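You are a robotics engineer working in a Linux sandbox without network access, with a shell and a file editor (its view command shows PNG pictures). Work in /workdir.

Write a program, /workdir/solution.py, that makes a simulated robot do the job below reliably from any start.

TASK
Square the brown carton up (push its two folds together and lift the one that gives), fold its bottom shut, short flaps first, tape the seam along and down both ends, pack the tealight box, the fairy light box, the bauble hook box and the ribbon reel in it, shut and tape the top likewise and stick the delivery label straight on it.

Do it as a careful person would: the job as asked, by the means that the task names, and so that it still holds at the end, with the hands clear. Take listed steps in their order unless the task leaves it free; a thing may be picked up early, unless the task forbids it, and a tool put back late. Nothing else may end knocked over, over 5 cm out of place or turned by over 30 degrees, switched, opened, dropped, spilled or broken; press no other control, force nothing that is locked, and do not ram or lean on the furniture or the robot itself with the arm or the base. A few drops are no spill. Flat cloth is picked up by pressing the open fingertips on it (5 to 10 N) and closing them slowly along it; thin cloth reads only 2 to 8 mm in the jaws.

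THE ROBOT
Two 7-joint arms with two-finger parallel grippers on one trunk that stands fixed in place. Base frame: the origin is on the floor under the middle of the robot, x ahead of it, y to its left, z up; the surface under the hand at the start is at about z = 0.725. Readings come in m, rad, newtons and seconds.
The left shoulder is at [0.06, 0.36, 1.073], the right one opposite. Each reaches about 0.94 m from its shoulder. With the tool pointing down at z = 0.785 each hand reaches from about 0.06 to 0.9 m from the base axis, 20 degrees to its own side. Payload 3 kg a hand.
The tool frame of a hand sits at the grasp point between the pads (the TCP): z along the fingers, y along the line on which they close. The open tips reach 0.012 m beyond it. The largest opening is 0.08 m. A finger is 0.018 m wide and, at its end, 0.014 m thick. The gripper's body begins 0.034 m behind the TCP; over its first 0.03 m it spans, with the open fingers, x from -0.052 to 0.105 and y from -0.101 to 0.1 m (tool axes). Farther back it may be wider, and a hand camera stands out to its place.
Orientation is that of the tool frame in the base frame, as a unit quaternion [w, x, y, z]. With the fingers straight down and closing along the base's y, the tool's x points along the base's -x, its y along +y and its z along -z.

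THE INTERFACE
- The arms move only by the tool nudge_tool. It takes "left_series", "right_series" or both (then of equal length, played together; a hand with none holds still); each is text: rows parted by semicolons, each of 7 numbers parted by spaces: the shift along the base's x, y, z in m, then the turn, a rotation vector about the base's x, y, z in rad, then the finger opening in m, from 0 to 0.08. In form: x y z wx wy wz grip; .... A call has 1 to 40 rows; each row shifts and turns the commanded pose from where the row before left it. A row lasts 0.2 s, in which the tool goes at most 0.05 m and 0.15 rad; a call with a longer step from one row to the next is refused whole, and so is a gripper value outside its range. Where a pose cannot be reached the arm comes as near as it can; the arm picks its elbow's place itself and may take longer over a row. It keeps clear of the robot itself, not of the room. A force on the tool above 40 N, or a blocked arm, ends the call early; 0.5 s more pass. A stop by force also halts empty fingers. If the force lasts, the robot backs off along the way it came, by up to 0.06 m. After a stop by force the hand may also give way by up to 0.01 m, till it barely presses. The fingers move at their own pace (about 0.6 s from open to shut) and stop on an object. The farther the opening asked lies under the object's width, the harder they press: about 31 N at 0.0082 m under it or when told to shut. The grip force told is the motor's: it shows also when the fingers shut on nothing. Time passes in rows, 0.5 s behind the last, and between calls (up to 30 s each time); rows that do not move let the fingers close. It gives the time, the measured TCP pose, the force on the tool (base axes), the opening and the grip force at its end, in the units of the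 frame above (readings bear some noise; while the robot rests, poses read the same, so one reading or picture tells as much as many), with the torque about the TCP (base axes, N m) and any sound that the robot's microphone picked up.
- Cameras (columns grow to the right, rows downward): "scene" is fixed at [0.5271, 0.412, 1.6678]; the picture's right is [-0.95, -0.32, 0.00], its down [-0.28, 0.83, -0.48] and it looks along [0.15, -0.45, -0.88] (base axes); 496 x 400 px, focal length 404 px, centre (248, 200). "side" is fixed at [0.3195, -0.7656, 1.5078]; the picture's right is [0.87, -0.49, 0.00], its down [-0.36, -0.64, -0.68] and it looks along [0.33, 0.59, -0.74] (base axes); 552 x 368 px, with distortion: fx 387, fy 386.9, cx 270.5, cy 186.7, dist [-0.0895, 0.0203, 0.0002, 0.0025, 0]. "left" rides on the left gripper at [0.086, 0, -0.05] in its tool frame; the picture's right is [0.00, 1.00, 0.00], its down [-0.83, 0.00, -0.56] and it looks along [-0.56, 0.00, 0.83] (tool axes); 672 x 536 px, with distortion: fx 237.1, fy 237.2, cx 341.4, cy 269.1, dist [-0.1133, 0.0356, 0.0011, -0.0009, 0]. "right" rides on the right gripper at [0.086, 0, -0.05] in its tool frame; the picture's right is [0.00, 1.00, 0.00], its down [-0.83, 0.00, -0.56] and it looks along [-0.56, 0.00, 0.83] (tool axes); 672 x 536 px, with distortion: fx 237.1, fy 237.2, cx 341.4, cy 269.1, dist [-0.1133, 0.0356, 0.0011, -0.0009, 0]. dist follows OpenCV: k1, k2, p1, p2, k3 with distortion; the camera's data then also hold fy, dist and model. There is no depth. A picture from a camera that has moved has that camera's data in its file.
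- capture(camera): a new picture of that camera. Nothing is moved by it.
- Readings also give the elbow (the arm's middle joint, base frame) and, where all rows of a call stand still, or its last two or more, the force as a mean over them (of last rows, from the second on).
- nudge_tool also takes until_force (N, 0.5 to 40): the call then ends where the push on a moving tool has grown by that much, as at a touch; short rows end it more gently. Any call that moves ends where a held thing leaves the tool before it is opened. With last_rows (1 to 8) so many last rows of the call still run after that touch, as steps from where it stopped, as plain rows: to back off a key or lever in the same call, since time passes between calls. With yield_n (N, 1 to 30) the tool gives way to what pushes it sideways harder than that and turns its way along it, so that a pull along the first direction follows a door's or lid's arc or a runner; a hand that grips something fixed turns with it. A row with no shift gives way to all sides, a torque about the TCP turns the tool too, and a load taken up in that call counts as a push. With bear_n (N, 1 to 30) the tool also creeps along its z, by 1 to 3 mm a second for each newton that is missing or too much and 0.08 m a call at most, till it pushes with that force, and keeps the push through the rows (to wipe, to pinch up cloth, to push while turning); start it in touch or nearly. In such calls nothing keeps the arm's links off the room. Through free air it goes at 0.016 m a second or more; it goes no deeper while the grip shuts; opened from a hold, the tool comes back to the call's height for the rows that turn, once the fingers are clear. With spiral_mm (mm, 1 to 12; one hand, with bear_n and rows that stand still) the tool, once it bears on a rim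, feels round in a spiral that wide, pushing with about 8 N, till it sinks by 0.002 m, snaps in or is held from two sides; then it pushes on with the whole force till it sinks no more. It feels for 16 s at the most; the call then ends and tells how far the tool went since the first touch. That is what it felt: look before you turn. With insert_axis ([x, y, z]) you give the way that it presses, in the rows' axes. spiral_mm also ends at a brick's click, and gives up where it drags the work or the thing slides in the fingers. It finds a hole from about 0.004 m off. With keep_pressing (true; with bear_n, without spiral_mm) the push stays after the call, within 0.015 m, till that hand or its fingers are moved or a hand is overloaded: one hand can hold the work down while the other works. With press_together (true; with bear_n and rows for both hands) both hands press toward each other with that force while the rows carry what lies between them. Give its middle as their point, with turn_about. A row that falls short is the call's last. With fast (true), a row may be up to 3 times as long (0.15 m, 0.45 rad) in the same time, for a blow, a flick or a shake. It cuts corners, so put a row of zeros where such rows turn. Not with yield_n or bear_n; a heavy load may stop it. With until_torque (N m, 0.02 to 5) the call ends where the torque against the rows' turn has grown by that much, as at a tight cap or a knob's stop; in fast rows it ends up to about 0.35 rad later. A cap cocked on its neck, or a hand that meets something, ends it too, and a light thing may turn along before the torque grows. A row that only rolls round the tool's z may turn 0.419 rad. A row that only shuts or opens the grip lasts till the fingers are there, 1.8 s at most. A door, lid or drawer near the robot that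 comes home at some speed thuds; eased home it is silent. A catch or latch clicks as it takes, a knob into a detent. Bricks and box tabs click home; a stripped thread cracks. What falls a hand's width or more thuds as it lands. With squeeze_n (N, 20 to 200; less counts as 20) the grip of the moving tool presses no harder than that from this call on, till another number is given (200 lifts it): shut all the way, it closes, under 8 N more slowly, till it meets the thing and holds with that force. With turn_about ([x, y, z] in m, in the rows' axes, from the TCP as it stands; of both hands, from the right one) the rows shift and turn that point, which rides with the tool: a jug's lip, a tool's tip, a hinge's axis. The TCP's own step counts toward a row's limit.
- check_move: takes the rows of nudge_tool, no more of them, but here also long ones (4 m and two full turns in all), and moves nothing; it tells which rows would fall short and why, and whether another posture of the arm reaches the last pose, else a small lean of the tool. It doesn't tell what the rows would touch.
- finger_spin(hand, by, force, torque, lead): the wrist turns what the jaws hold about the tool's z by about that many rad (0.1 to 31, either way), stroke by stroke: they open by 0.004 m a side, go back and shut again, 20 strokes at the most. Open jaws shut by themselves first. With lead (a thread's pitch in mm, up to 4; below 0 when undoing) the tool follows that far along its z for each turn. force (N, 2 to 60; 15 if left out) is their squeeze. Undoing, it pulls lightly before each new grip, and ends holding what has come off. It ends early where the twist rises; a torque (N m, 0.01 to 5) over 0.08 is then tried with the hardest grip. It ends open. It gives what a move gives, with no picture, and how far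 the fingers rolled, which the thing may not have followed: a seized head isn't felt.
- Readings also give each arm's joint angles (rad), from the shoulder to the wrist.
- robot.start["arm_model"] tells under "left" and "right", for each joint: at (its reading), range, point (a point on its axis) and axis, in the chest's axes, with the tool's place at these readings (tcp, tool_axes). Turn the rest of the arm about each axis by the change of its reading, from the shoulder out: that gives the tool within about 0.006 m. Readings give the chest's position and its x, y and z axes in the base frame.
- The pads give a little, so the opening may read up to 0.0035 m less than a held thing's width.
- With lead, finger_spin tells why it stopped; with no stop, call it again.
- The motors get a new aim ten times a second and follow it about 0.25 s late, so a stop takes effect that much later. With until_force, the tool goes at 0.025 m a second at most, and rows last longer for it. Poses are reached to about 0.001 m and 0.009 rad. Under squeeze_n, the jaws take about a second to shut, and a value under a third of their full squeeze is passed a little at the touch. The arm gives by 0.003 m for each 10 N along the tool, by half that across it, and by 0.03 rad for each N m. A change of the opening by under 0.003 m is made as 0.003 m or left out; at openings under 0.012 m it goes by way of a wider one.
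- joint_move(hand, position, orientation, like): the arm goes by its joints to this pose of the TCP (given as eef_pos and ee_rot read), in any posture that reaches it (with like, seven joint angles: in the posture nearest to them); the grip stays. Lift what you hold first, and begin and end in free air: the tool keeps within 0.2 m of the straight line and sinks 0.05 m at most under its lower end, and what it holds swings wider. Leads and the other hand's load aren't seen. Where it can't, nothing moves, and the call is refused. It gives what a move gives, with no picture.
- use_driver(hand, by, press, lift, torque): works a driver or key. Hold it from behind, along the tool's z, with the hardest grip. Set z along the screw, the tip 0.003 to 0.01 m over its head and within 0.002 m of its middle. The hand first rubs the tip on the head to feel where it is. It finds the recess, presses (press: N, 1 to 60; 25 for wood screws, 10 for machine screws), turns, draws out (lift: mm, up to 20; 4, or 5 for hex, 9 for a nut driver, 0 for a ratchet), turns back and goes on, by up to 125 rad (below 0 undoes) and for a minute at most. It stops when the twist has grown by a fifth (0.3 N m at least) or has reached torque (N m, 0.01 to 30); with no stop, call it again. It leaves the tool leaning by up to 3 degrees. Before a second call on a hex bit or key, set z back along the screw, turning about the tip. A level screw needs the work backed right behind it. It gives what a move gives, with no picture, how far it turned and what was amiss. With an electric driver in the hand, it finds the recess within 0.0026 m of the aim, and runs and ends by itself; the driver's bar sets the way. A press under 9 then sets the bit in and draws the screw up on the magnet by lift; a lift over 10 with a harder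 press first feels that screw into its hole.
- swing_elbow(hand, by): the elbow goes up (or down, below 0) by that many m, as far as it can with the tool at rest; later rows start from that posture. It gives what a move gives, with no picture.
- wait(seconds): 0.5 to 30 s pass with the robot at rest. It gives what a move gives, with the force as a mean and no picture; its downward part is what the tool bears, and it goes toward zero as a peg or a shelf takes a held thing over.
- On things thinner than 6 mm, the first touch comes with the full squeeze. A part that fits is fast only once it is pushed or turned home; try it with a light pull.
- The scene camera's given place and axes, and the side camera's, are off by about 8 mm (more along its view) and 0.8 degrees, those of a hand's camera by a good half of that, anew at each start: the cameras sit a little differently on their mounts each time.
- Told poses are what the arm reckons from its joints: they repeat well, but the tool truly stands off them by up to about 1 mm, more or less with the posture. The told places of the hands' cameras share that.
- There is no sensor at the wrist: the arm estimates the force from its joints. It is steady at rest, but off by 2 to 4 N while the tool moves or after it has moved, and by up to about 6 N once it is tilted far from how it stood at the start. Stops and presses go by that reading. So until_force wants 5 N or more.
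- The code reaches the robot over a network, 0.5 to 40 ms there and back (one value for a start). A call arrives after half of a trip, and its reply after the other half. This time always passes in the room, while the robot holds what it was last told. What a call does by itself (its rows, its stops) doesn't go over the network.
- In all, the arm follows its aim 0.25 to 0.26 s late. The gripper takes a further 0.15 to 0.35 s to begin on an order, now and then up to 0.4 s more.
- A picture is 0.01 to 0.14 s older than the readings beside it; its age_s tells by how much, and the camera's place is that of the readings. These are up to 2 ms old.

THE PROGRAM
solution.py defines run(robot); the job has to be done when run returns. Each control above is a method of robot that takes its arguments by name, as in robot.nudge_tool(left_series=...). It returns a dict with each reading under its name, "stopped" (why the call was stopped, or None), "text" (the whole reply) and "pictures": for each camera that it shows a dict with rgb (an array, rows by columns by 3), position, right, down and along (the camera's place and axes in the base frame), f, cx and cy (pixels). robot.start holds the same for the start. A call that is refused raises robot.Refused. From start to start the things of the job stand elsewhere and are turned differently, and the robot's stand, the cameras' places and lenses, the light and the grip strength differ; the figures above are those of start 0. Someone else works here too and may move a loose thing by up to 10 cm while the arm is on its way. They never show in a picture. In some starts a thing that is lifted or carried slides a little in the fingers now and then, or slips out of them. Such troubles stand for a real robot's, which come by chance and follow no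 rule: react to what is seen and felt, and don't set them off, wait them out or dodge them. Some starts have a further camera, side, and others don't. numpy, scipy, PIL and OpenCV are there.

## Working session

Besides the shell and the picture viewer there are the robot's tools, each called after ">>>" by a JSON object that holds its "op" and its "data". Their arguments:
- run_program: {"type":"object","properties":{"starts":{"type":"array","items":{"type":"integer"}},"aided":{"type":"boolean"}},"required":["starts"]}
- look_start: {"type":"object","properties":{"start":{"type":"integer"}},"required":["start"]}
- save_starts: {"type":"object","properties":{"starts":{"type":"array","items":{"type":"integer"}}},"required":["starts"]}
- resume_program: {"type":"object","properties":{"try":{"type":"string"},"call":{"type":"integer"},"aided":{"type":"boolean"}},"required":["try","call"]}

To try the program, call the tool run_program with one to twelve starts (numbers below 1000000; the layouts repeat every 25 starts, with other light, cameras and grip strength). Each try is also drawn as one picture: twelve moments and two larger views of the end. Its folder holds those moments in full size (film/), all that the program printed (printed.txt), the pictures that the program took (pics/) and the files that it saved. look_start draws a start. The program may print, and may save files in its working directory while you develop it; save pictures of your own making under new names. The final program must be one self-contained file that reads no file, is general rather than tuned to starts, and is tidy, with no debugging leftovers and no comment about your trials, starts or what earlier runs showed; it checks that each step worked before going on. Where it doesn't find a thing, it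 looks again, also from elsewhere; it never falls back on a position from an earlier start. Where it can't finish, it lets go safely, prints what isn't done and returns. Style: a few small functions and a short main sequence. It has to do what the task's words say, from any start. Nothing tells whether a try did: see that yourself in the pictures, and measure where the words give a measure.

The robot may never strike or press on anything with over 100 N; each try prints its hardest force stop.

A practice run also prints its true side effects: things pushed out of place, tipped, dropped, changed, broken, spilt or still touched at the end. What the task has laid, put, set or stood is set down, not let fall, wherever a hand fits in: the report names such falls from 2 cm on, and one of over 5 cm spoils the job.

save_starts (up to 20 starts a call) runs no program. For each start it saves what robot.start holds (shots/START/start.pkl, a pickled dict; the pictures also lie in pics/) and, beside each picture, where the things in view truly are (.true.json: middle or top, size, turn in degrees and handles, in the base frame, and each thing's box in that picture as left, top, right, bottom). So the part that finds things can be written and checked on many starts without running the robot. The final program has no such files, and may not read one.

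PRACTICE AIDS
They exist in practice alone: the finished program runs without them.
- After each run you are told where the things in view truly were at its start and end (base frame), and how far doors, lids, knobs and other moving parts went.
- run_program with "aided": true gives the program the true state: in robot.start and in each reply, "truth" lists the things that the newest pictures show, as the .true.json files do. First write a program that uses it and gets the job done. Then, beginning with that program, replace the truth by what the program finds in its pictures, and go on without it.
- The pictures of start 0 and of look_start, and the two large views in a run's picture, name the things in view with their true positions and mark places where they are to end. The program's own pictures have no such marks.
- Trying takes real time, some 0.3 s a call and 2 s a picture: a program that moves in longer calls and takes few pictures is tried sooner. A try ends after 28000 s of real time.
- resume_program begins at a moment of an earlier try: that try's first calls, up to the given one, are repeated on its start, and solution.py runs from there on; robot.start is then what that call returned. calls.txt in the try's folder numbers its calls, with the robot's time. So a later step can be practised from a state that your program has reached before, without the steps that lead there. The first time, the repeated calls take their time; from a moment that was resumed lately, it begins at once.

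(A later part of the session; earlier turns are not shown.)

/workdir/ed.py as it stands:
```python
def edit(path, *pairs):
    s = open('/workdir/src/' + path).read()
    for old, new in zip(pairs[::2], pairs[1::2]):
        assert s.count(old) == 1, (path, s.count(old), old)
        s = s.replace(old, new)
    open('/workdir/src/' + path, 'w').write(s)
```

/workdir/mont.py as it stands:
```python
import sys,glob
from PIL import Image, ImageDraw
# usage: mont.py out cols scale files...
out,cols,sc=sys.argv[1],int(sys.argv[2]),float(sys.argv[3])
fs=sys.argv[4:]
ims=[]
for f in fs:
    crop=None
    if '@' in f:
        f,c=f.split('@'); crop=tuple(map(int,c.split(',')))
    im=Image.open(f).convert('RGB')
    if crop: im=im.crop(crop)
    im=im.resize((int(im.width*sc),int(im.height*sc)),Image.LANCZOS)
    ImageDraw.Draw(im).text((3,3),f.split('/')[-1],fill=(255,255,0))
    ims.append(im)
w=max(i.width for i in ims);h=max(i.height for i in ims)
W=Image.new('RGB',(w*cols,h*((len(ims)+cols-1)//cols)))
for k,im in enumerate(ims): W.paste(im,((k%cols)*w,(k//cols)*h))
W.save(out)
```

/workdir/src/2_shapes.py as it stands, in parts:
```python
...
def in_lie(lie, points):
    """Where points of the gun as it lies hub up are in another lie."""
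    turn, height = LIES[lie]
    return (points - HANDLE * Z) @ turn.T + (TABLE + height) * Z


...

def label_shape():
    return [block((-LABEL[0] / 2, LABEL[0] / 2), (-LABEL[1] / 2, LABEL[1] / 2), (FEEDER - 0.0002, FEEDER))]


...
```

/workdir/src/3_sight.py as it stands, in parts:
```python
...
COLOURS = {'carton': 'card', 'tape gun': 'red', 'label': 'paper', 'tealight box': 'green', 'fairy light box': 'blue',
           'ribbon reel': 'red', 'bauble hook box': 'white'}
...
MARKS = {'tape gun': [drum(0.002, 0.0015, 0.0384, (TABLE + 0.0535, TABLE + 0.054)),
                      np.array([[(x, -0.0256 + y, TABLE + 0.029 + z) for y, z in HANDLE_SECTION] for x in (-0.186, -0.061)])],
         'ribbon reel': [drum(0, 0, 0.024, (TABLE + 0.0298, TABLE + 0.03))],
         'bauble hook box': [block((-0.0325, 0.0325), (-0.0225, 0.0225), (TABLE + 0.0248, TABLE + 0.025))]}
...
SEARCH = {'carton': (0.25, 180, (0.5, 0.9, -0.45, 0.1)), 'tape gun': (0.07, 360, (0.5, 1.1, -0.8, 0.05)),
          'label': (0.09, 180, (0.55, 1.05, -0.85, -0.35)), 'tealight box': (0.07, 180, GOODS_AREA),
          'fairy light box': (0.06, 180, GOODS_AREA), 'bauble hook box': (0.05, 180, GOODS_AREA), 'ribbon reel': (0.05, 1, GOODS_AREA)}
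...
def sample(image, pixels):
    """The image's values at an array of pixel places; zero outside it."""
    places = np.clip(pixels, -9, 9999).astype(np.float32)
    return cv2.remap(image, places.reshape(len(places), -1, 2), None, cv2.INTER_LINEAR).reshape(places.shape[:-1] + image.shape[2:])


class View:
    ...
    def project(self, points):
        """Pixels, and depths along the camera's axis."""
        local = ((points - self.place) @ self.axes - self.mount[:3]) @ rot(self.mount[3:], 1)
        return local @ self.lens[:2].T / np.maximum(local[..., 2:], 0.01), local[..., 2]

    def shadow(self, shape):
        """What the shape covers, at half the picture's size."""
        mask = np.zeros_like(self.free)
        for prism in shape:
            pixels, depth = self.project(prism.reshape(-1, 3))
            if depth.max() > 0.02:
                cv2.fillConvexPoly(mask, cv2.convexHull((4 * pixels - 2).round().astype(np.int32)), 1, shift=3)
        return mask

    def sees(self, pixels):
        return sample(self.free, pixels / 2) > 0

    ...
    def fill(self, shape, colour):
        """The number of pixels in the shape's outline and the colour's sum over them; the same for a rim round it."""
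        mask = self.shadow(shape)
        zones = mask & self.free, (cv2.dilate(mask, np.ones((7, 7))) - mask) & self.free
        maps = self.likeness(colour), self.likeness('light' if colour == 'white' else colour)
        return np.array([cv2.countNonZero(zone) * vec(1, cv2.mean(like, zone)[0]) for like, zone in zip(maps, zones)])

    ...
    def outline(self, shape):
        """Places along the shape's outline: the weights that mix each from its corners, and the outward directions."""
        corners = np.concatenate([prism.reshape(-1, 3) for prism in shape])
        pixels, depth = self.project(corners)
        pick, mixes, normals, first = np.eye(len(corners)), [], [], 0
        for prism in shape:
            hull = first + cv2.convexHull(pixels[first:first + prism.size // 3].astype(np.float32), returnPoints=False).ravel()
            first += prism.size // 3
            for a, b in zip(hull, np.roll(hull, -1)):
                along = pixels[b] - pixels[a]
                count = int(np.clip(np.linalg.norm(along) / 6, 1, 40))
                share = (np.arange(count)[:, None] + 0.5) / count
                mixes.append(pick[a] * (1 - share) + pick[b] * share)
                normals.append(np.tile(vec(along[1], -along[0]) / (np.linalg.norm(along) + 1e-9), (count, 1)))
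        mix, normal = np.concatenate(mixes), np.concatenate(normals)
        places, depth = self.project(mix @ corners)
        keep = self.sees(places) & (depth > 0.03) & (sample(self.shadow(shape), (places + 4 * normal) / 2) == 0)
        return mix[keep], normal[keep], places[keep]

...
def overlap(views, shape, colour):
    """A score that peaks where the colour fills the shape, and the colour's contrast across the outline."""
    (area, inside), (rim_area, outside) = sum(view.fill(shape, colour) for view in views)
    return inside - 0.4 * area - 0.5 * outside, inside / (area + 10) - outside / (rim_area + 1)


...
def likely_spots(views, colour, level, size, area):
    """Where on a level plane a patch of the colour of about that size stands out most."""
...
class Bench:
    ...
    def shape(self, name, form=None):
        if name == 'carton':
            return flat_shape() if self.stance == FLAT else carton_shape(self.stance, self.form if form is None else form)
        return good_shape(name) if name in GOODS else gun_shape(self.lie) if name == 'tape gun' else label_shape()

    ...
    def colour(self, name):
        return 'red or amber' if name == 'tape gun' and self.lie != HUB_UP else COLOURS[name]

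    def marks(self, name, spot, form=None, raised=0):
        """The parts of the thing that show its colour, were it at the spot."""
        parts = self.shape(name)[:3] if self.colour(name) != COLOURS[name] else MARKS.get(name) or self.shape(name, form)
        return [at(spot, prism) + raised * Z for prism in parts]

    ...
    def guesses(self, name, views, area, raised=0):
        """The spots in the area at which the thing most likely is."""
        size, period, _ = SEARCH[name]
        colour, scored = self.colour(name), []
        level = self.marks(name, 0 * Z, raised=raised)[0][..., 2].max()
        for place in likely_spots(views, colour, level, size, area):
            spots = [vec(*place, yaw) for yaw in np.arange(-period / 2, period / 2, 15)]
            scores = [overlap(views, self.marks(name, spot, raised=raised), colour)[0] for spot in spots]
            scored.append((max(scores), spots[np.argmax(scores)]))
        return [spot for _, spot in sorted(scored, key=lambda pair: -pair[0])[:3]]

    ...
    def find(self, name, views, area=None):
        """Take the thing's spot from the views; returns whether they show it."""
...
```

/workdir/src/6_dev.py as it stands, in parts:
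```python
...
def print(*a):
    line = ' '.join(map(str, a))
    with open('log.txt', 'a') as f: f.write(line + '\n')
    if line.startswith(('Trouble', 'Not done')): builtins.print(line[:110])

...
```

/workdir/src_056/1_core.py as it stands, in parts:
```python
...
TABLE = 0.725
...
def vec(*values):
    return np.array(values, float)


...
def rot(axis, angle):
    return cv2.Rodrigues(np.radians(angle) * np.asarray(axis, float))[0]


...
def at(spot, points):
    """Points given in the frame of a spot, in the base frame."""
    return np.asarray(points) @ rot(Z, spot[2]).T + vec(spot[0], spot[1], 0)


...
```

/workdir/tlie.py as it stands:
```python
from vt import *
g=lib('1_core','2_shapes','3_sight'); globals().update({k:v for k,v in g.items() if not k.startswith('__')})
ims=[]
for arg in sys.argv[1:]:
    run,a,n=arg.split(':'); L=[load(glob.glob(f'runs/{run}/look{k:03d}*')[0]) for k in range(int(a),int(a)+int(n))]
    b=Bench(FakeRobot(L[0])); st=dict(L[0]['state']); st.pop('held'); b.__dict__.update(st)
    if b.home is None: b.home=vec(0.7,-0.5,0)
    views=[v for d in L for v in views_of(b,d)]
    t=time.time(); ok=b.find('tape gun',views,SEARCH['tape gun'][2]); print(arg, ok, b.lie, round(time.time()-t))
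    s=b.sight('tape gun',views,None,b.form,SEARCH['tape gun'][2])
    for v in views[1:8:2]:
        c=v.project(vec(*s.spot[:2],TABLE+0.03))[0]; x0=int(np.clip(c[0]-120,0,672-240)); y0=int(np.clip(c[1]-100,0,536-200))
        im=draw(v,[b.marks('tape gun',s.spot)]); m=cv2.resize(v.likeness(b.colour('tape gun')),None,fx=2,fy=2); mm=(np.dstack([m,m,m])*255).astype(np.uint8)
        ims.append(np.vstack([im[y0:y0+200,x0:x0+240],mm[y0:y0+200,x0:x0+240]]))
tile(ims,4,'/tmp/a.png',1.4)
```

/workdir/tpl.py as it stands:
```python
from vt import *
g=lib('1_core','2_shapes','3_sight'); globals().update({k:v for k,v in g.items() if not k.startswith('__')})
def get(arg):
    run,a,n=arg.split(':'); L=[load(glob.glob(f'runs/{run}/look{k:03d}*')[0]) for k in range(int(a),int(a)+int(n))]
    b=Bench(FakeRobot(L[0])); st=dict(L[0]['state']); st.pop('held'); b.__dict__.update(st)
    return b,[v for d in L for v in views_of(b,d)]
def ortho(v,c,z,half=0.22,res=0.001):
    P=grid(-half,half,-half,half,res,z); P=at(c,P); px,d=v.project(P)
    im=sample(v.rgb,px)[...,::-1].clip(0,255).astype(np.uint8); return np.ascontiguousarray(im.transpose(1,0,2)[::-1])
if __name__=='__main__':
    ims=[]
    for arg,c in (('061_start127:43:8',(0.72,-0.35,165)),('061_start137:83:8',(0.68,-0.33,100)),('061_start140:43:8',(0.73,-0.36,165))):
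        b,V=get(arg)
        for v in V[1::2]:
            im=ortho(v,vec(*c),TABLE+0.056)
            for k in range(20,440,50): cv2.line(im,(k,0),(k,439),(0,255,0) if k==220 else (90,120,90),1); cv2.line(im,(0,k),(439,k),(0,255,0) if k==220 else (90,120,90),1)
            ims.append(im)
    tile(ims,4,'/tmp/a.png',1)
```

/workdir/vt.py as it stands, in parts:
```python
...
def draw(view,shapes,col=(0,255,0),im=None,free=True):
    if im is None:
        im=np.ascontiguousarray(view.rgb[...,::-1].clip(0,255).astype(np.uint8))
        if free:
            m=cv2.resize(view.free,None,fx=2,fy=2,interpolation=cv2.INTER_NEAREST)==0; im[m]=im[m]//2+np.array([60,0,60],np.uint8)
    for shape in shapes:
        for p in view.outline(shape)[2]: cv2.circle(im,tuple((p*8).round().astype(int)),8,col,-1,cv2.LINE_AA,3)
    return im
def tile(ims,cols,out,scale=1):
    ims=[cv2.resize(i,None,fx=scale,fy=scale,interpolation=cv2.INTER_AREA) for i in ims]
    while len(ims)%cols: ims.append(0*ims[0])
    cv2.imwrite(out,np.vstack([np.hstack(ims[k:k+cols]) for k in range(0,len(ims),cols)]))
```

```bash
cd /workdir && cp -r src src_061 && python3 - <<'E'
from ed import edit
edit('2_shapes.py',
'''def label_shape():''','''def gun_plate(lie):
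    """The outer face of the side plate on which the gun's parts are mounted."""
    corners = [(-0.075, -0.041), (-0.075, 0.014), (0.051, 0.014), (0.103, -0.061), (0.097, -0.069)]
    return in_lie(lie, np.array([[(x, y, TABLE + 0.001) for x, y in corners]]))


def label_shape():''')
edit('3_sight.py',
'''        """What the shape covers, at half the picture's size."""
        mask = np.zeros_like(self.free)
        for prism in shape:
            pixels, depth = self.project(prism.reshape(-1, 3))
            if depth.max() > 0.02:
                cv2.fillConvexPoly(mask, cv2.convexHull((4 * pixels - 2).round().astype(np.int32)), 1, shift=3)
''','''        """What the shape covers, at half the picture's size. A lone polygon hides the rest when it faces the camera."""
        mask = np.zeros_like(self.free)
        for prism in shape:
            pixels, depth = self.project(prism.reshape(-1, 3))
            if depth.max() > 0.02 and (len(prism) > 1 or cv2.contourArea(pixels.astype(np.float32), True) < 0):
                cv2.fillConvexPoly(mask, cv2.convexHull((4 * pixels - 2).round().astype(np.int32)), len(prism) - 1, shift=3)
''',
'''        keep = self.sees(places) & (depth > 0.03) & (sample(self.shadow(shape), (places + 4 * normal) / 2) == 0)
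''','''        inside, outside = (sample(self.shadow(shape), (places + far * normal) / 2) > 0 for far in (-3, 4))
        keep = self.sees(places) & (depth > 0.03) & ~outside & (inside | (len(shape[-1]) > 1))
''',
'''        parts = self.shape(name)[:3] if self.colour(name) != COLOURS[name] else MARKS.get(name) or self.shape(name, form)
''','''        parts = MARKS.get(name) or self.shape(name, form)
        if self.colour(name) != COLOURS[name]:
            parts = [*self.shape(name)[:3], gun_plate(self.lie)]
''',
'''        colour, scored = self.colour(name), []
        level = self.marks(name, 0 * Z, raised=raised)[0][..., 2].max()
        for place in likely_spots(views, colour, level, size, area):
            spots = [vec(*place, yaw) for yaw in np.arange(-period / 2, period / 2, 15)]
            scores = [overlap(views, self.marks(name, spot, raised=raised), colour)[0] for spot in spots]
            scored.append((max(scores), spots[np.argmax(scores)]))
''','''        colour, scored, marks = self.colour(name), [], self.marks(name, 0 * Z, raised=raised)
        patches = [mark.mean(axis=(0, 1)) for mark in marks[:2]] if name == 'tape gun' else [marks[0].max(axis=(0, 1)) * Z]
        for patch in patches:
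            for place in likely_spots(views, colour, patch[2], size, area):
                spots = [vec(*(place - (rot(Z, yaw) @ patch)[:2]), yaw) for yaw in np.arange(-period / 2, period / 2, 15)]
                scores = [overlap(views, self.marks(name, spot, raised=raised), colour)[0] for spot in spots]
                scored.append((max(scores), spots[np.argmax(scores)]))
''')
E
python3 tlie.py 061_start127:43:8 061_start137:83:8 061_start140:43:8 | grep -v "^   sight tape gun 8 0 " | cut -c1-150
```

```text
   sight tape gun 8 0.5 [ 0.9485 -0.3136 13.5219] 
   sight tape gun 8 1.14 [   0.7016   -0.3679 -168.5967] 
   sight tape gun 8 0.26 [  0.7154  -0.3235 165.4557] 
   sight tape gun 8 0.32 [   0.6916   -0.307  -106.2687] 
   sight tape gun 8 1.14 [   0.7016   -0.3679 -168.5967] 
061_start127:43:8 True 1 6
   sight tape gun 8 1.14 [   0.7016   -0.3679 -168.5967] 
   sight tape gun 8 0.44 [  0.6315  -0.3446 104.9357] 
   sight tape gun 8 0.84 [  0.6605  -0.3336 113.4284] 
   sight tape gun 8 0.29 [  0.6637  -0.351  104.4853] 
   sight tape gun 8 0.41 [  0.6653  -0.3458 103.5101] 
   sight tape gun 8 0.84 [  0.6605  -0.3336 113.4284] 
061_start137:83:8 True 1 6
   sight tape gun 8 0.84 [  0.6605  -0.3336 113.4284] 
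   sight tape gun 8 0.51 [  1.0002  -0.4043 -14.2215] 
   sight tape gun 8 0.97 [  0.7361  -0.3437 169.024 ] 
   sight tape gun 8 0.27 [  0.7292  -0.3176 149.7777] 
   sight tape gun 8 0.36 [ 0.9928 -0.3964 -0.2423] 
   sight tape gun 8 0.97 [  0.7361  -0.3437 169.024 ] 
061_start140:43:8 True 1 6
   sight tape gun 8 0.97 [  0.7361  -0.3437 169.024 ] 
```

```bash
cd /workdir && cat > tlie2.py <<'E'
"""lie finder on all surveys after a drop: tlie2.py run:first ..."""
from tpl import *
import io,contextlib
ims=[]
for arg in sys.argv[1:]:
    b,views=get(arg+':8')
    if b.home is None: b.home=vec(0.7,-0.5,0)
    o=io.StringIO(); t=time.time()
    with contextlib.redirect_stdout(o):
        b.find('carton',views,SEARCH['carton'][2]); o.truncate(0); o.seek(0)
        ok=b.find('tape gun',views,SEARCH['tape gun'][2])
    print(arg,ok,b.lie,b.spot['tape gun'].round(3),[l.split()[4] for l in o.getvalue().splitlines()],round(time.time()-t))
    s=b.spot['tape gun']; m=b.marks('tape gun',s)
    V=sorted(views,key=lambda v:-v.fill(m,b.colour('tape gun'))[0,0])
    for v in (V[0],V[2]):
        c=v.project(at(s,vec(-0.03,0,TABLE+0.03)))[0]; x0=int(np.clip(c[0]-130,0,672-260)); y0=int(np.clip(c[1]-110,0,536-220))
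        im=draw(v,[m])[y0:y0+220,x0:x0+260].copy(); cv2.putText(im,arg[9:]+f' L{b.lie}',(2,12),0,0.45,(255,255,0)); ims.append(im)
tile(ims,6,'/tmp/a.png',1.15)
E
python3 tlie2.py 061_start127:34 061_start128:37 061_start131:66 061_start132:31 061_start135:44 061_start136:98 061_start137:65 061_start137:74 061_start138:85 061_start140:34 061_start135:53 061_start131:53; ls runs/061_start137 | grep -E "look0[3-7]" | tr '\n' ' ' | sed 's/look//g; s/.pkl//g' | cut -c1-1500
```

```text
061_start127:34 True 1 [  0.874  -0.407 165.36 ] ['0.54', '1.24', '0.34', '0.45', '1.24'] 7
061_start128:37 True 1 [  1.053  -0.351 -27.779] ['0.99', '1.28', '0.59', '0.63', '1.28'] 7
061_start131:66 True 1 [  0.819  -0.272 -74.623] ['0.68', '1.28', '0.59', '0.58', '1.28'] 7
061_start132:31 True 0 [   0.893   -0.089 -168.831] ['1.7', '1.7'] 3
061_start135:44 True 1 [ 0.786 -0.201 -4.408] ['0.68', '1.32', '0.55', '0.46', '1.32'] 7
061_start136:98 True 1 [   0.792   -0.306 -136.066] ['0.49', '1.22', '0.74', '0.63', '1.22'] 7
061_start137:65 True 2 [ 0.761 -0.34  92.251] ['0.67', '0.54', '1.4', '0.94', '1.4'] 5
061_start137:74 True 2 [ 0.751 -0.338 94.317] ['0.67', '0.54', '1.4', '0.89', '1.39'] 5
061_start138:85 True 0 [   0.866   -0.03  -104.7  ] ['1.73', '1.73'] 3
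061_start140:34 True 2 [   0.75    -0.248 -170.058] ['0.72', '0.8', '1.11', '0.58', '1.11'] 6
061_start135:53 True 1 [  0.764  -0.311 -13.739] ['0.8', '1.38', '0.28', '0.27', '1.38'] 7
061_start131:53 True 0 [  0.751  -0.401 -36.77 ] ['1.7', '1.7'] 2
030_inspect_carton_approach 031_inspect_carton_approach 032_take_gun_approach 033_take_gun_stays 034_drops_survey 035_drops_survey 036_drops_survey 037_drops_survey 038_drops_survey 039_drops_survey 040_drops_survey 041_drops_survey 042_reach_for_gun_approach 043_right_gun_survey 044_right_gun_survey 045_right_gun_survey 046_right_gun_survey 047_right_gun_survey 048_right_gun_survey 049_right_gun_survey 050_right_gun_survey 051_reach_for_gun_approach 052_right_gun_survey 053_right_gun_survey 054_right_gun_survey 055_right_gun_survey 056_right_gun_survey 057_right_gun_survey 058_right_gun_survey 059_right_gun_survey 060_take_gun_approach 061_take_gun_stays 062_tidy_gun_put_gun_back 063_take_gun_approach 064_take_gun_stays 065_drops_survey 066_drops_survey 067_drops_survey 068_drops_survey 069_drops_survey 070_drops_survey 071_drops_survey 072_drops_survey 073_reach_for_gun_approach 074_right_gun_survey 075_right_gun_survey 076_right_gun_survey 077_right_gun_survey 078_right_gun_survey 079_right_gun_survey 
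```

View /tmp/a.png

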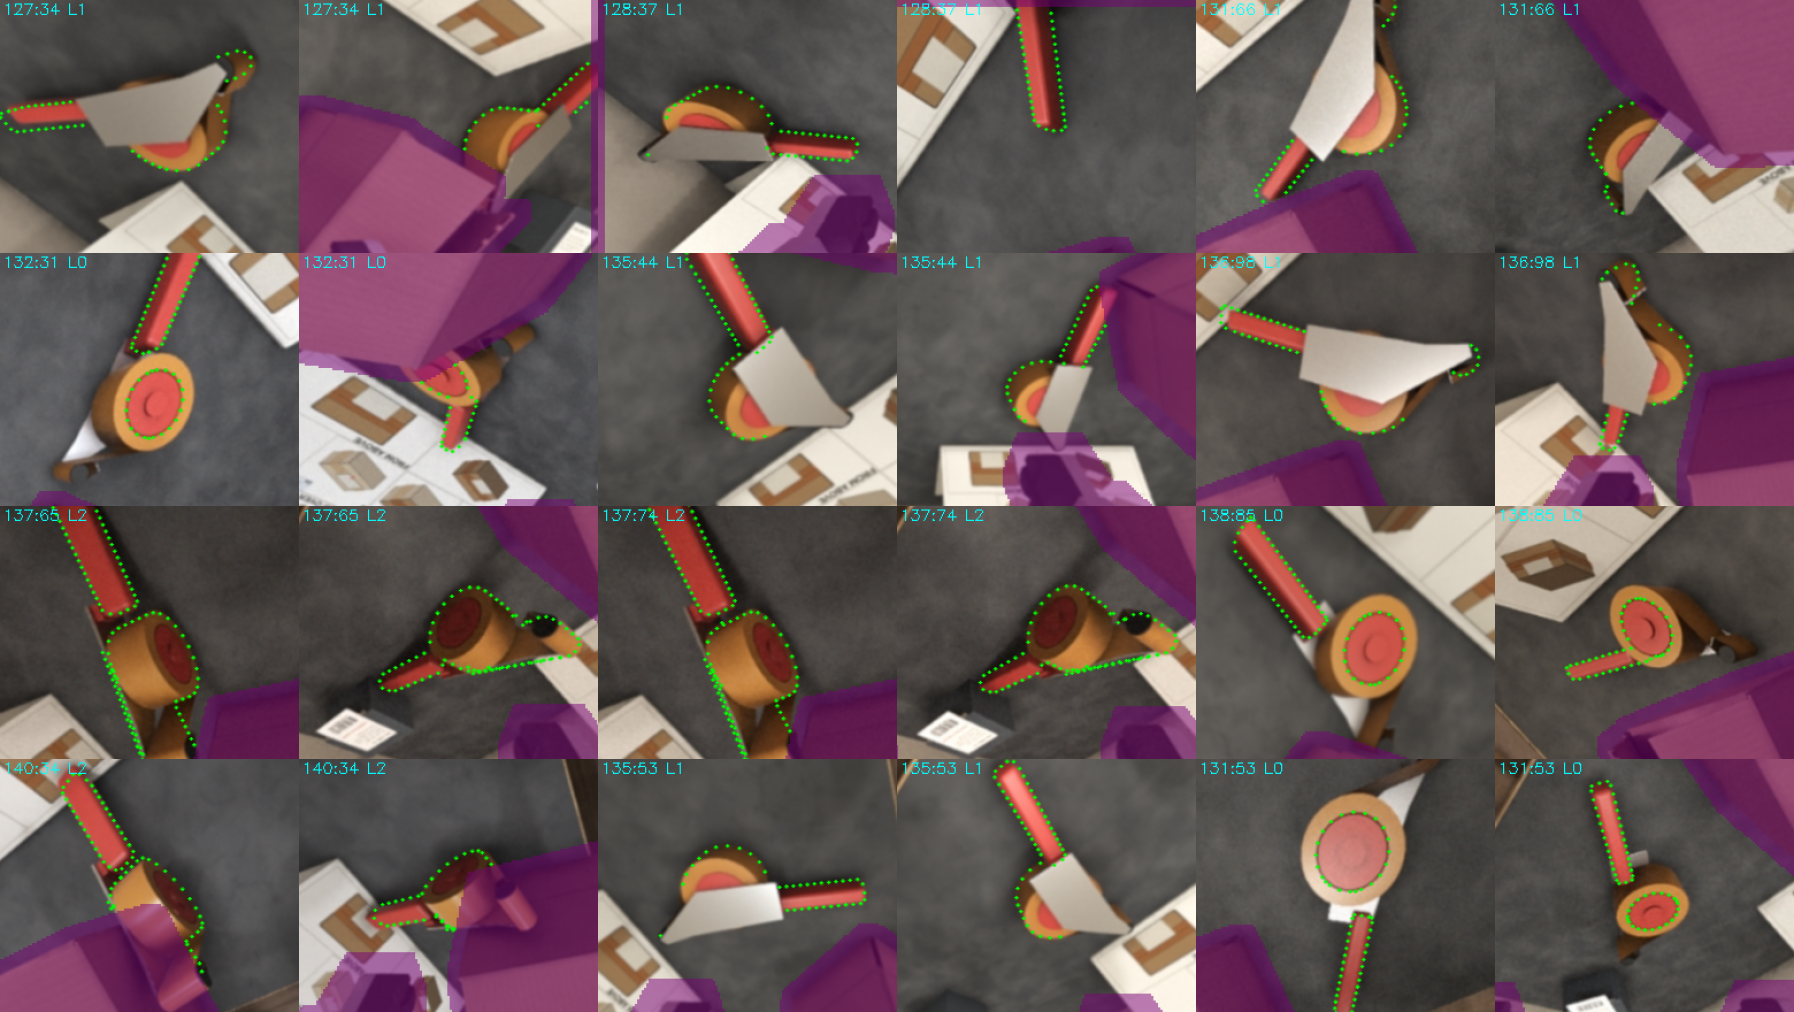

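```bash
cd /workdir && ls runs/056_start126/pics | wc -l; ls runs/061_start138 | grep -E "pick|stays"; ls runs/056_start126/pics | head -3; grep -n -E "picked|^==" runs/056_start126/log.txt | head -30; grep -n capture runs/056_start126/calls.txt | awk 'NR>48 && NR<85' | cut -c1-70 | tr '\n' ';'
```

```text
224
look009_pick_approach.pkl
look010_pick_stays.pkl
look014_pick_approach.pkl
look015_pick_stays.pkl
look017_pick_approach.pkl
look018_pick_stays.pkl
look027_pick_approach.pkl
look028_pick_stays.pkl
look049_take_gun_stays.pkl
look059_take_gun_stays.pkl
look062_take_gun_stays.pkl
look081_take_gun_stays.pkl
look084_take_gun_stays.pkl
000_left.json
000_left.png
000_right.json
1:== 0 find the things call 0 t=0.0
15:== 1 square the carton up call 12 t=15.5
23:   picked tealight box 0.0432 0.042
36:== 2 stand it bottom up call 57 t=132.1
41:== 3 fold the bottom shut call 69 t=159.2
51:== 4 tape the bottom call 104 t=244.0
71:== 5 stand the carton upright call 151 t=354.1
80:== 6 open the top call 176 t=410.1
86:== 7 pack the tealight box call 195 t=448.6
89:   picked tealight box 0.0409 0.042
95:== 8 pack the fairy light box call 213 t=474.0
98:   picked fairy light box 0.0488 0.05
104:== 9 pack the bauble hook box call 231 t=496.9
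107:   picked bauble hook box 0.0436 0.045
113:== 10 pack the ribbon reel call 249 t=518.5
116:   picked ribbon reel 0.0548 0.056
122:== 11 fold the top shut call 267 t=541.2
130:== 12 tape the top call 294 t=616.6
150:== 13 stick the label on call 341 t=730.9
165:== end call 385 t=817.6
167:167 390.8 s capture;175:175 410.1 s capture;176:176 410.1 s capture;178:178 412.6 s capture;179:179 412.7 s capture;186:186 429.6 s capture;187:187 429.6 s capture;194:194 448.6 s capture;195:195 448.6 s capture;199:199 454.8 s capture;201:201 456.5 s capture;205:205 465.8 s capture;212:212 474.0 s capture;213:213 474.3 s capture;217:217 479.4 s capture;219:219 481.0 s capture;223:223 488.2 s capture;230:230 496.9 s capture;231:231 497.2 s capture;235:235 502.4 s capture;237:237 504.0 s capture;241:241 510.5 s capture;248:248 518.5 s capture;249:249 518.8 s capture;253:253 524.5 s capture;255:255 526.3 s capture;259:259 533.2 s capture;266:266 541.2 s capture;267:267 541.6 s capture;269:269 548.0 s capture;270:270 548.1 s capture;277:277 578.6 s capture;278:278 578.7 s capture;280:280 581.4 s capture;281:281 581.4 s capture;293:293 616.6 s capture;
```

```bash
cd /workdir && ls runs/056_start126/pics/*.png | xargs -n1 basename | sed -n '50,70p' | tr '\n' ' '; P=runs/056_start126/pics; python3 mont.py /tmp/a.png 3 0.95 $(ls $P/*_left.png | sed -n '28,39p')
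```

```text
196_left.png 197_right.png 199_left.png 200_right.png 209_left.png 210_right.png 212_left.png 213_right.png 220_left.png 221_right.png 229_left.png 230_right.png 234_left.png 236_left.png 241_left.png 248_left.png 249_left.png 253_left.png 255_left.png 260_left.png 267_left.png 
```

View /tmp/a.png

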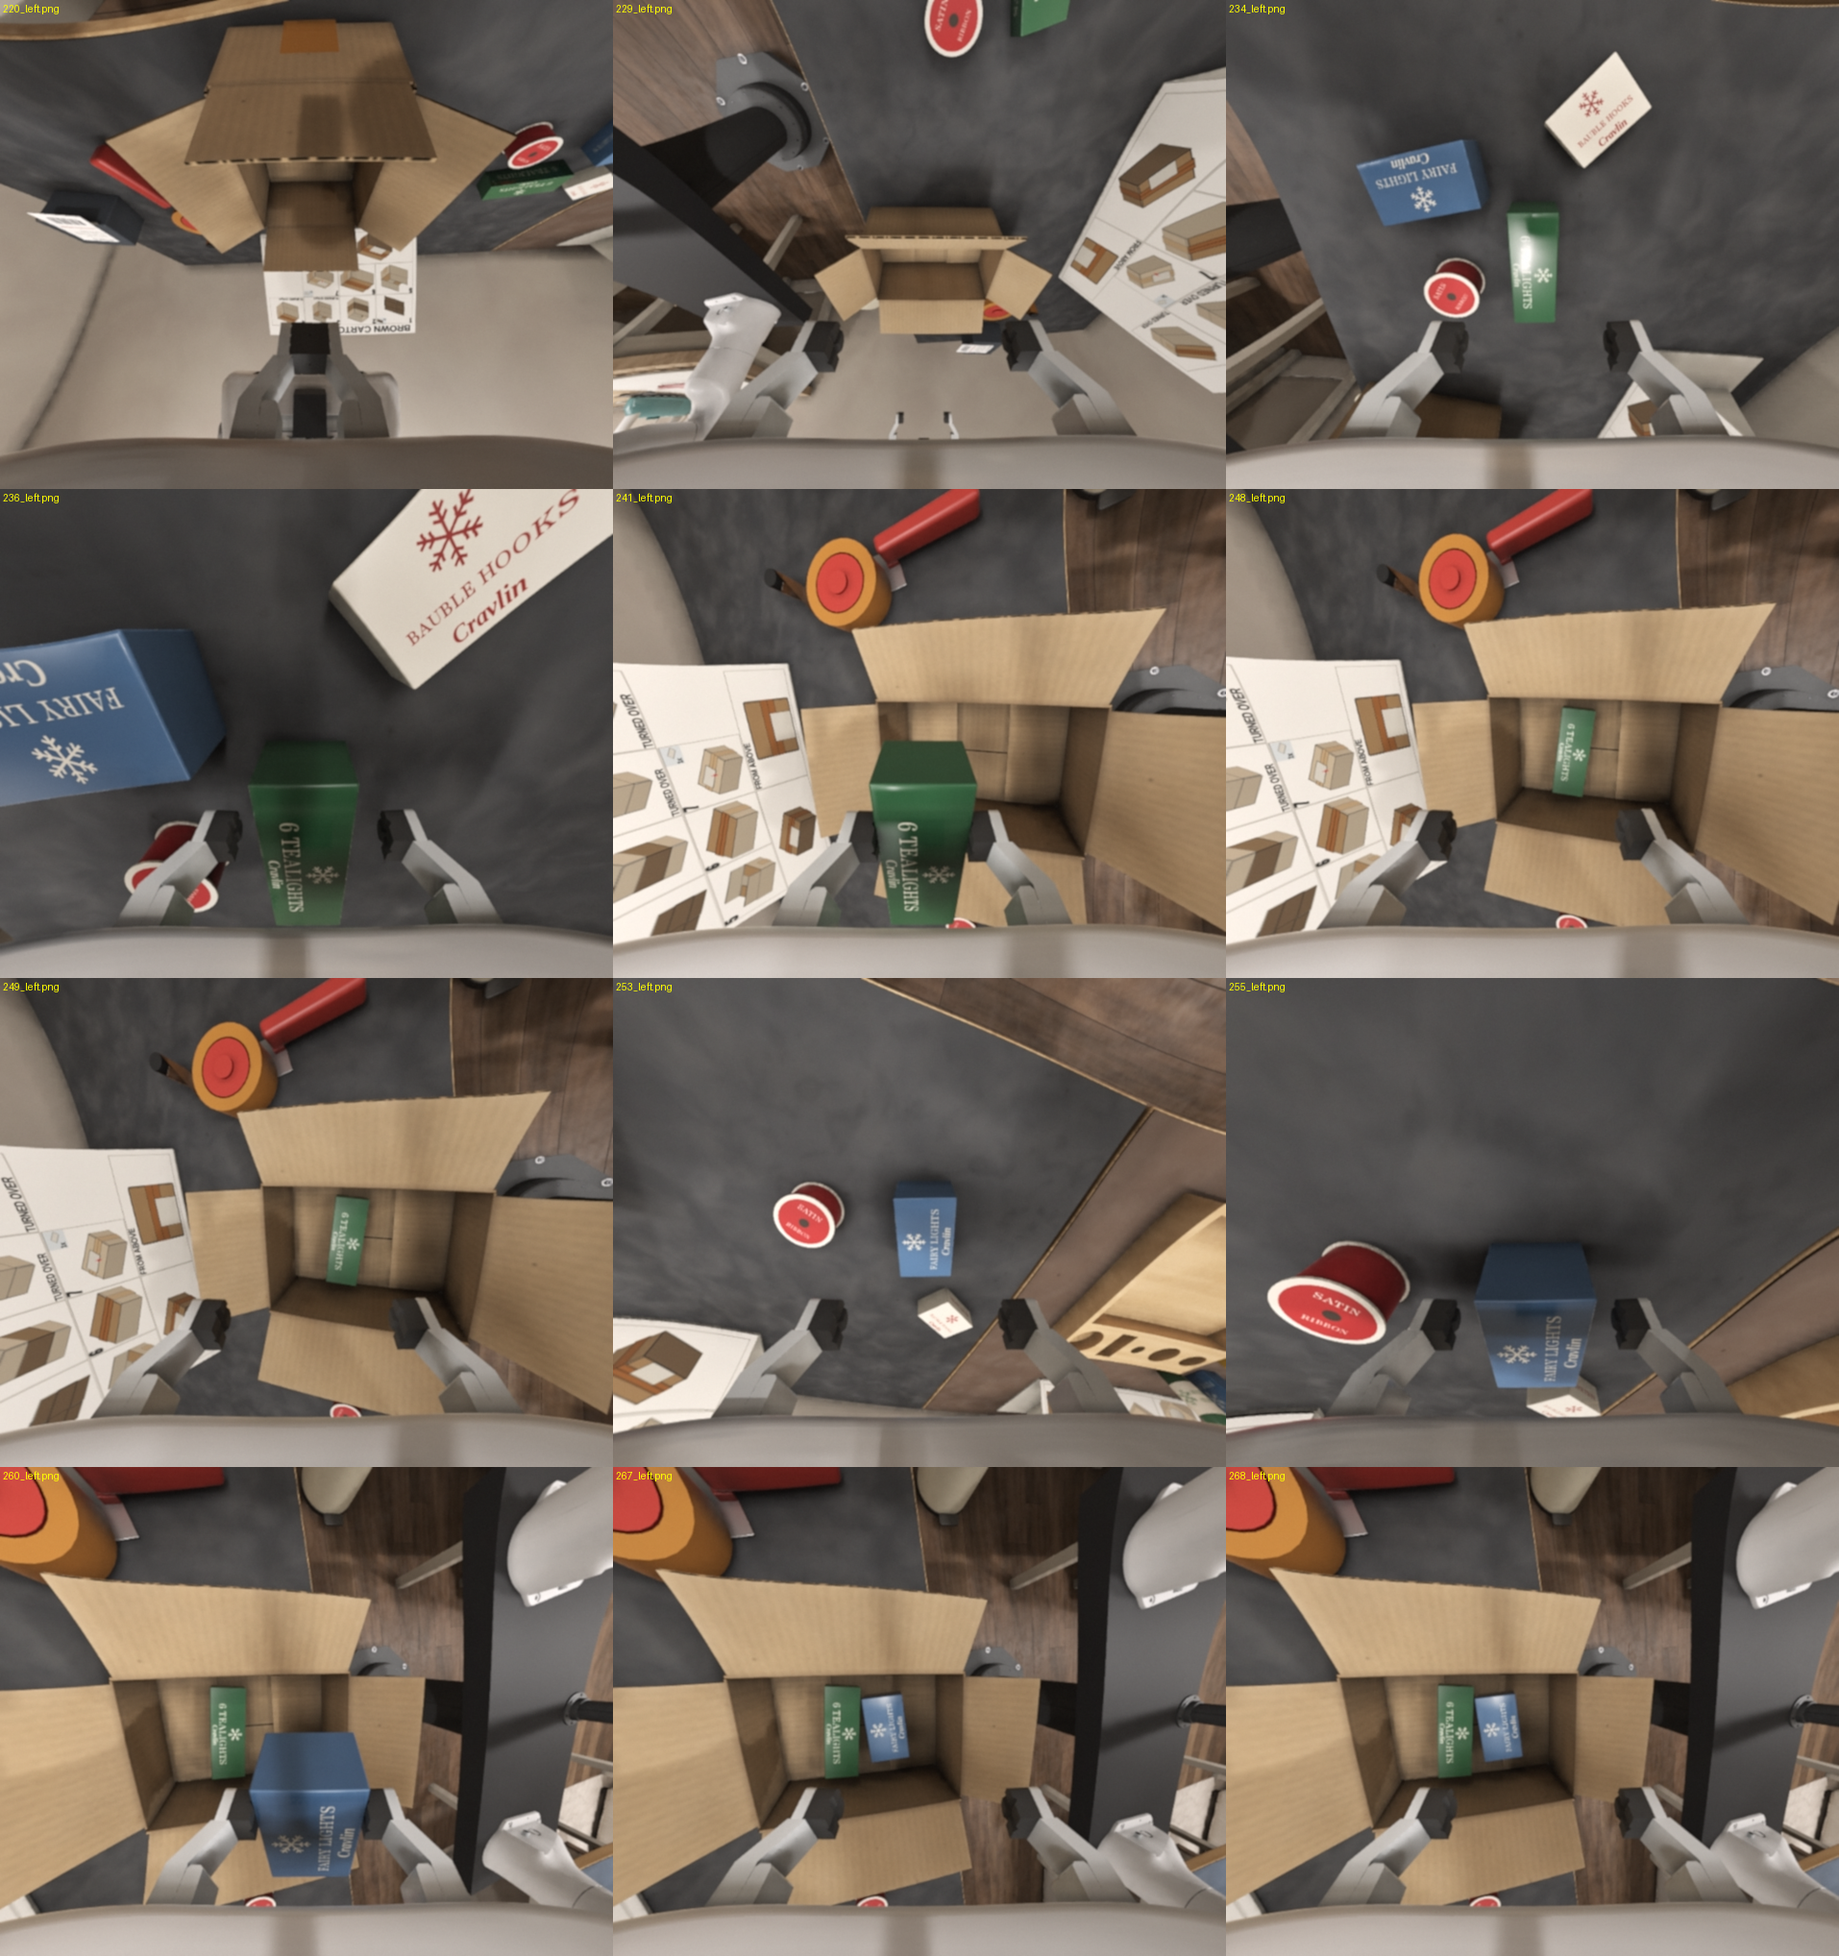

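```bash
cd /workdir && sed -n 1,75p runs/061_start133/log.txt | cut -c1-150 | grep -v -E "open |table"; echo; grep -n -A12 "left the tool" runs/061_start129/log.txt | cut -c1-140 | head -30;  tail -5 runs/061_start129/log.txt | cut -c1-200; tail -5 runs/061_start130/log.txt | cut -c1-200
```

```text
== 0 find the things call 0 t=0.0
   sight carton 8 1.14 [ 0.671  -0.2354  9.5921] [0. 0. 0. 0. 0.]
   sight tape gun 8 1.14 [ 0.8231 -0.4546  3.7284] 
   sight label 8 1.06 [  0.7037  -0.693  -16.2524] 
   sight tealight box 8 1.15 [ 0.6329  0.1054 77.7066] 
   sight fairy light box 8 1.25 [  0.6847   0.2426 -44.8421] 
   sight ribbon reel 8 1.34 [ 0.8026  0.3152 -0.5   ] 
   sight carton 8 1.58 [ 0.6733 -0.2328  8.9887] [0. 0. 0. 0. 0.]
   sight tape gun 8 1.76 [ 0.823  -0.4547  4.4194] 
   sight label 8 1.81 [  0.6976  -0.6868 -18.0055] 
   sight tealight box 8 1.51 [ 0.6343  0.1017 77.4778] 
   sight fairy light box 8 1.71 [  0.6847   0.2373 -45.1673] 
   sight ribbon reel 8 1.55 [ 0.8026  0.3099 -0.5   ] 
   sight bauble hook box 8 1.84 [ 0.8671  0.2019 71.9867] 
== 1 square the carton up call 12 t=13.8
   room 0.022 [  0.641  -0.21  -12.   ] [ 0.673 -0.233  8.989] -0.026
   sight carton 1 1.6 [ 0.6732 -0.2323  9.0946] [0. 0. 0. 0. 0.]
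   sight carton 1 1.56 [  0.643   -0.2106 -12.3046] [0. 0. 0. 0. 0.]
   room 0.022 [  0.641  -0.21  -12.   ] [  0.643  -0.211 -12.305] 0.021
   bring bauble hook box ('left', array([ -7., -21.,   0., -18.])) [ 0.72        0.34       71.98669503]
   sight bauble hook box 1 1.75 [ 0.8697  0.205  72.1362] 
   sight bauble hook box 1 1.05 [ 0.8816  0.183  65.2788] 
Trouble: the bauble hook box has been moved
   ['attempt:1670', 'square_up:939', 'fetch_goods:1367', 'move_aside:1355', 'pick:1314', 'require:33'] 42.2
   sight carton 8 1.57 [  0.6432  -0.2107 -12.5217] [0. 0. 0. 0. 0.]
   sight carton 8 0.34 [   0.6218   -0.2054 -102.1784] [14.  0.  0.  0.  0.]
   sight carton 8 1.56 [  0.6433  -0.2107 -12.494 ] [0. 0. 0. 0. 0.]
   sight tape gun 8 1.76 [ 0.823  -0.4548  4.3864] 
   sight tape gun 8 1.75 [ 0.8226 -0.4545  4.5691] 
   sight label 8 1.81 [  0.6971  -0.6867 -18.426 ] 
   sight tealight box 8 1.54 [ 0.6338  0.1014 77.2976] 
   sight fairy light box 8 1.74 [  0.6847   0.2372 -44.8506] 
   sight ribbon reel 8 1.58 [ 0.8019  0.31   -0.5   ] 
   sight bauble hook box 8 1.85 [ 0.867   0.2029 72.3024] 
   room 0.022 [  0.641  -0.21  -12.   ] [  0.643  -0.211 -12.494] 0.021
   bring bauble hook box ('left', array([ -7., -21.,   0., -18.])) [ 0.72        0.34       72.30244731]
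   sight bauble hook box 1 1.74 [ 0.8691  0.2047 72.4917] 
   sight bauble hook box 1 1.17 [ 0.8793  0.175  75.9391] 
Trouble: the bauble hook box has been moved
   ['attempt:1670', 'square_up:939', 'fetch_goods:1367', 'move_aside:1355', 'pick:1314', 'require:33'] 80.5
Not done square the carton up

21:Trouble: stopped in row 1 (left hand): the held thing left the tool; the commanded pose is now the measured one
22-   ['attempt:1670', 'square_up:938', 'make_room:863', 'move_aside:1356', 'set_down:1323', 'travel:199', 'move:179', 'require:33'] 35.2
23-   sight carton 8 1.56 [ 0.6455 -0.1892 -5.6985] [0. 0. 0. 0. 0.]
24-   sight carton 8 0.32 [  0.6206  -0.1544 -90.2379] [16.  0.  0.  0.  0.]
25-   sight carton 8 1.56 [ 0.6455 -0.1892 -5.6964] [0. 0. 0. 0. 0.]
26-   sight tape gun 8 1.79 [ 0.76   -0.4717 -4.2748] 
27-   sight tape gun 8 1.79 [ 0.76   -0.4718 -4.3434] 
28-   sight label 8 1.74 [  0.8755  -0.6422 -14.248 ] 
29-   sight tealight box 8 1.75 [  0.6859   0.0893 -68.7298] 
30-   sight fairy light box 8 1.61 [ 0.7092  0.2468 47.7338] 
31-   sight ribbon reel 8 1.38 [ 0.9284  0.248  -0.5   ] 
32-   sight bauble hook box 8 1.84 [ 0.8997  0.1318 41.5764] 
33-   room 0.006 [  0.641  -0.2   -12.   ] [ 0.646 -0.189 -5.696] -0.001
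   sight ribbon reel 1 1.4 [ 0.9033  0.2043 -0.5   ] 
Trouble: the ribbon reel has been moved
   ['attempt:1670', 'square_up:939', 'fetch_goods:1367', 'move_aside:1355', 'pick:1314', 'require:33'] 143.7
   untangle left [-0.15, 0.115, 0.038, 2.004, 0.035, 1.011, -0.15]
Not done square the carton up
   sight tealight box 1 1.75 [ 0.8856  0.2223 -1.9456] 
   sight tealight box 1 1.18 [ 0.8873  0.2235 -1.197 ] 
Trouble: stopped in row 2 (left hand): the held thing left the tool; the commanded pose is now the measured one
   ['attempt:1670', 'square_up:939', 'fetch_goods:1367', 'move_aside:1355', 'pick:1316', 'shift:183', 'move:179', 'require:33'] 97.6
Not done square the carton up
```

```bash
cd /workdir && sed -n 33,80p runs/061_start129/log.txt | cut -c1-130 | grep -v -E "carton 8|gun 8|label 8"; grep -B3 -A12 "has been moved" runs/061_start138/log.txt | grep -E "reel|Trou" | cut -c1-130; cat lk.py; ls runs/061_start133 runs/061_start129 | grep pick
```

```text
   room 0.006 [  0.641  -0.2   -12.   ] [ 0.646 -0.189 -5.696] -0.001
   bring tealight box ('left', array([  0.,  -0.,   0., -69.])) [  0.6          0.26       -88.72981428]
   sight tealight box 1 1.53 [  0.6866   0.09   -68.8785] 
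   sight tealight box 1 1.28 [  0.6871   0.0884 -68.2918] 
   picked tealight box 0.0413 0.042
   sight tealight box 1 1.54 [  0.6003   0.2601 -89.058 ] 
   room 0.048 [ 0.641 -0.14  -8.   ] [ 0.646 -0.189 -5.696] 0.004
   sight carton 1 1.56 [ 0.6455 -0.1884 -5.5769] [0. 0. 0. 0. 0.]
   sight carton 1 1.5 [ 0.643  -0.1393 -7.8623] [0. 0. 0. 0. 0.]
   room 0.048 [ 0.641 -0.14  -8.   ] [ 0.643 -0.139 -7.862] 0.048
   bring bauble hook box ('left', array([   6.,  -36.,    0., -150.])) [0.7        0.34       1.57644159]
   sight bauble hook box 1 1.83 [ 0.9008  0.132  40.6772] 
   sight bauble hook box 1 1.39 [ 0.9004  0.1312 40.3542] 
   picked bauble hook box 0.0462 0.045
   sight bauble hook box 1 1.82 [ 0.7013  0.3398 -8.001 ] 
   untangle left [-1.011, 0.194, 0.958, 1.95, -0.176, 1.091, 0.024]
   bring ribbon reel ('left', array([  -0.,  -35.,    0., -180.])) [ 0.8   0.34 19.5 ]
   sight ribbon reel 1 1.67 [ 0.9267  0.2474 -0.5   ] 
   sight ribbon reel 1 1.4 [ 0.9033  0.2043 -0.5   ] 
Trouble: the ribbon reel has been moved
   ['attempt:1670', 'square_up:939', 'fetch_goods:1367', 'move_aside:1355', 'pick:1314', 'require:33'] 143.7
   untangle left [-0.15, 0.115, 0.038, 2.004, 0.035, 1.011, -0.15]
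Not done square the carton up
   bring ribbon reel ('left', array([ -8., -21.,   0., -20.])) [ 0.6   0.22 19.5 ]
   sight ribbon reel 1 1.73 [ 0.8408  0.0635 -0.5   ] 
   sight ribbon reel 1 1.31 [ 0.8881  0.0869 -0.5   ] 
Trouble: the ribbon reel has been moved
   sight ribbon reel 8 1.43 [ 0.8862  0.0875 -0.5   ] 
"""lk.py out cols scale run:idx[:cam][@crop]... montage of look pickles"""
import sys,glob,pickle,cv2,os,subprocess
fs=[]
for a in sys.argv[4:]:
    crop=''
    if '@' in a: a,crop=a.split('@'); crop='@'+crop
    r,i,*c=a.split(':'); L=sorted(glob.glob(f'runs/{r.replace("_","_start")}{"" if "_" in r else "*"}/look*.pkl')); f=L[int(i)] if i.startswith('-') else [x for x in L if f'look{int(i):03d}' in x][0]
    d=pickle.load(open(f,'rb'))
    for cam in c or d['pics']:
        o=f'/tmp/{r}_{os.path.basename(f)[4:-4]}_{cam}.png'; cv2.imwrite(o,d['pics'][cam]['rgb'][...,::-1]); fs.append(o+crop)
subprocess.run(['python3','mont.py',*sys.argv[1:4],*fs])
look009_pick_approach.pkl
look010_pick_stays.pkl
look019_pick_approach.pkl
look020_pick_stays.pkl
look024_pick_approach.pkl
look025_pick_stays.pkl
look027_pick_approach.pkl
look028_pick_stays.pkl
look011_pick_approach.pkl
look012_pick_stays.pkl
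look021_pick_approach.pkl
look022_pick_stays.pkl
```

```bash
cd /workdir && python3 lk.py /tmp/a.png 3 0.9 061_133:11 061_133:12 061_133:22 061_129:27 061_129:28 061_129:25
```

```text
(no output)
```

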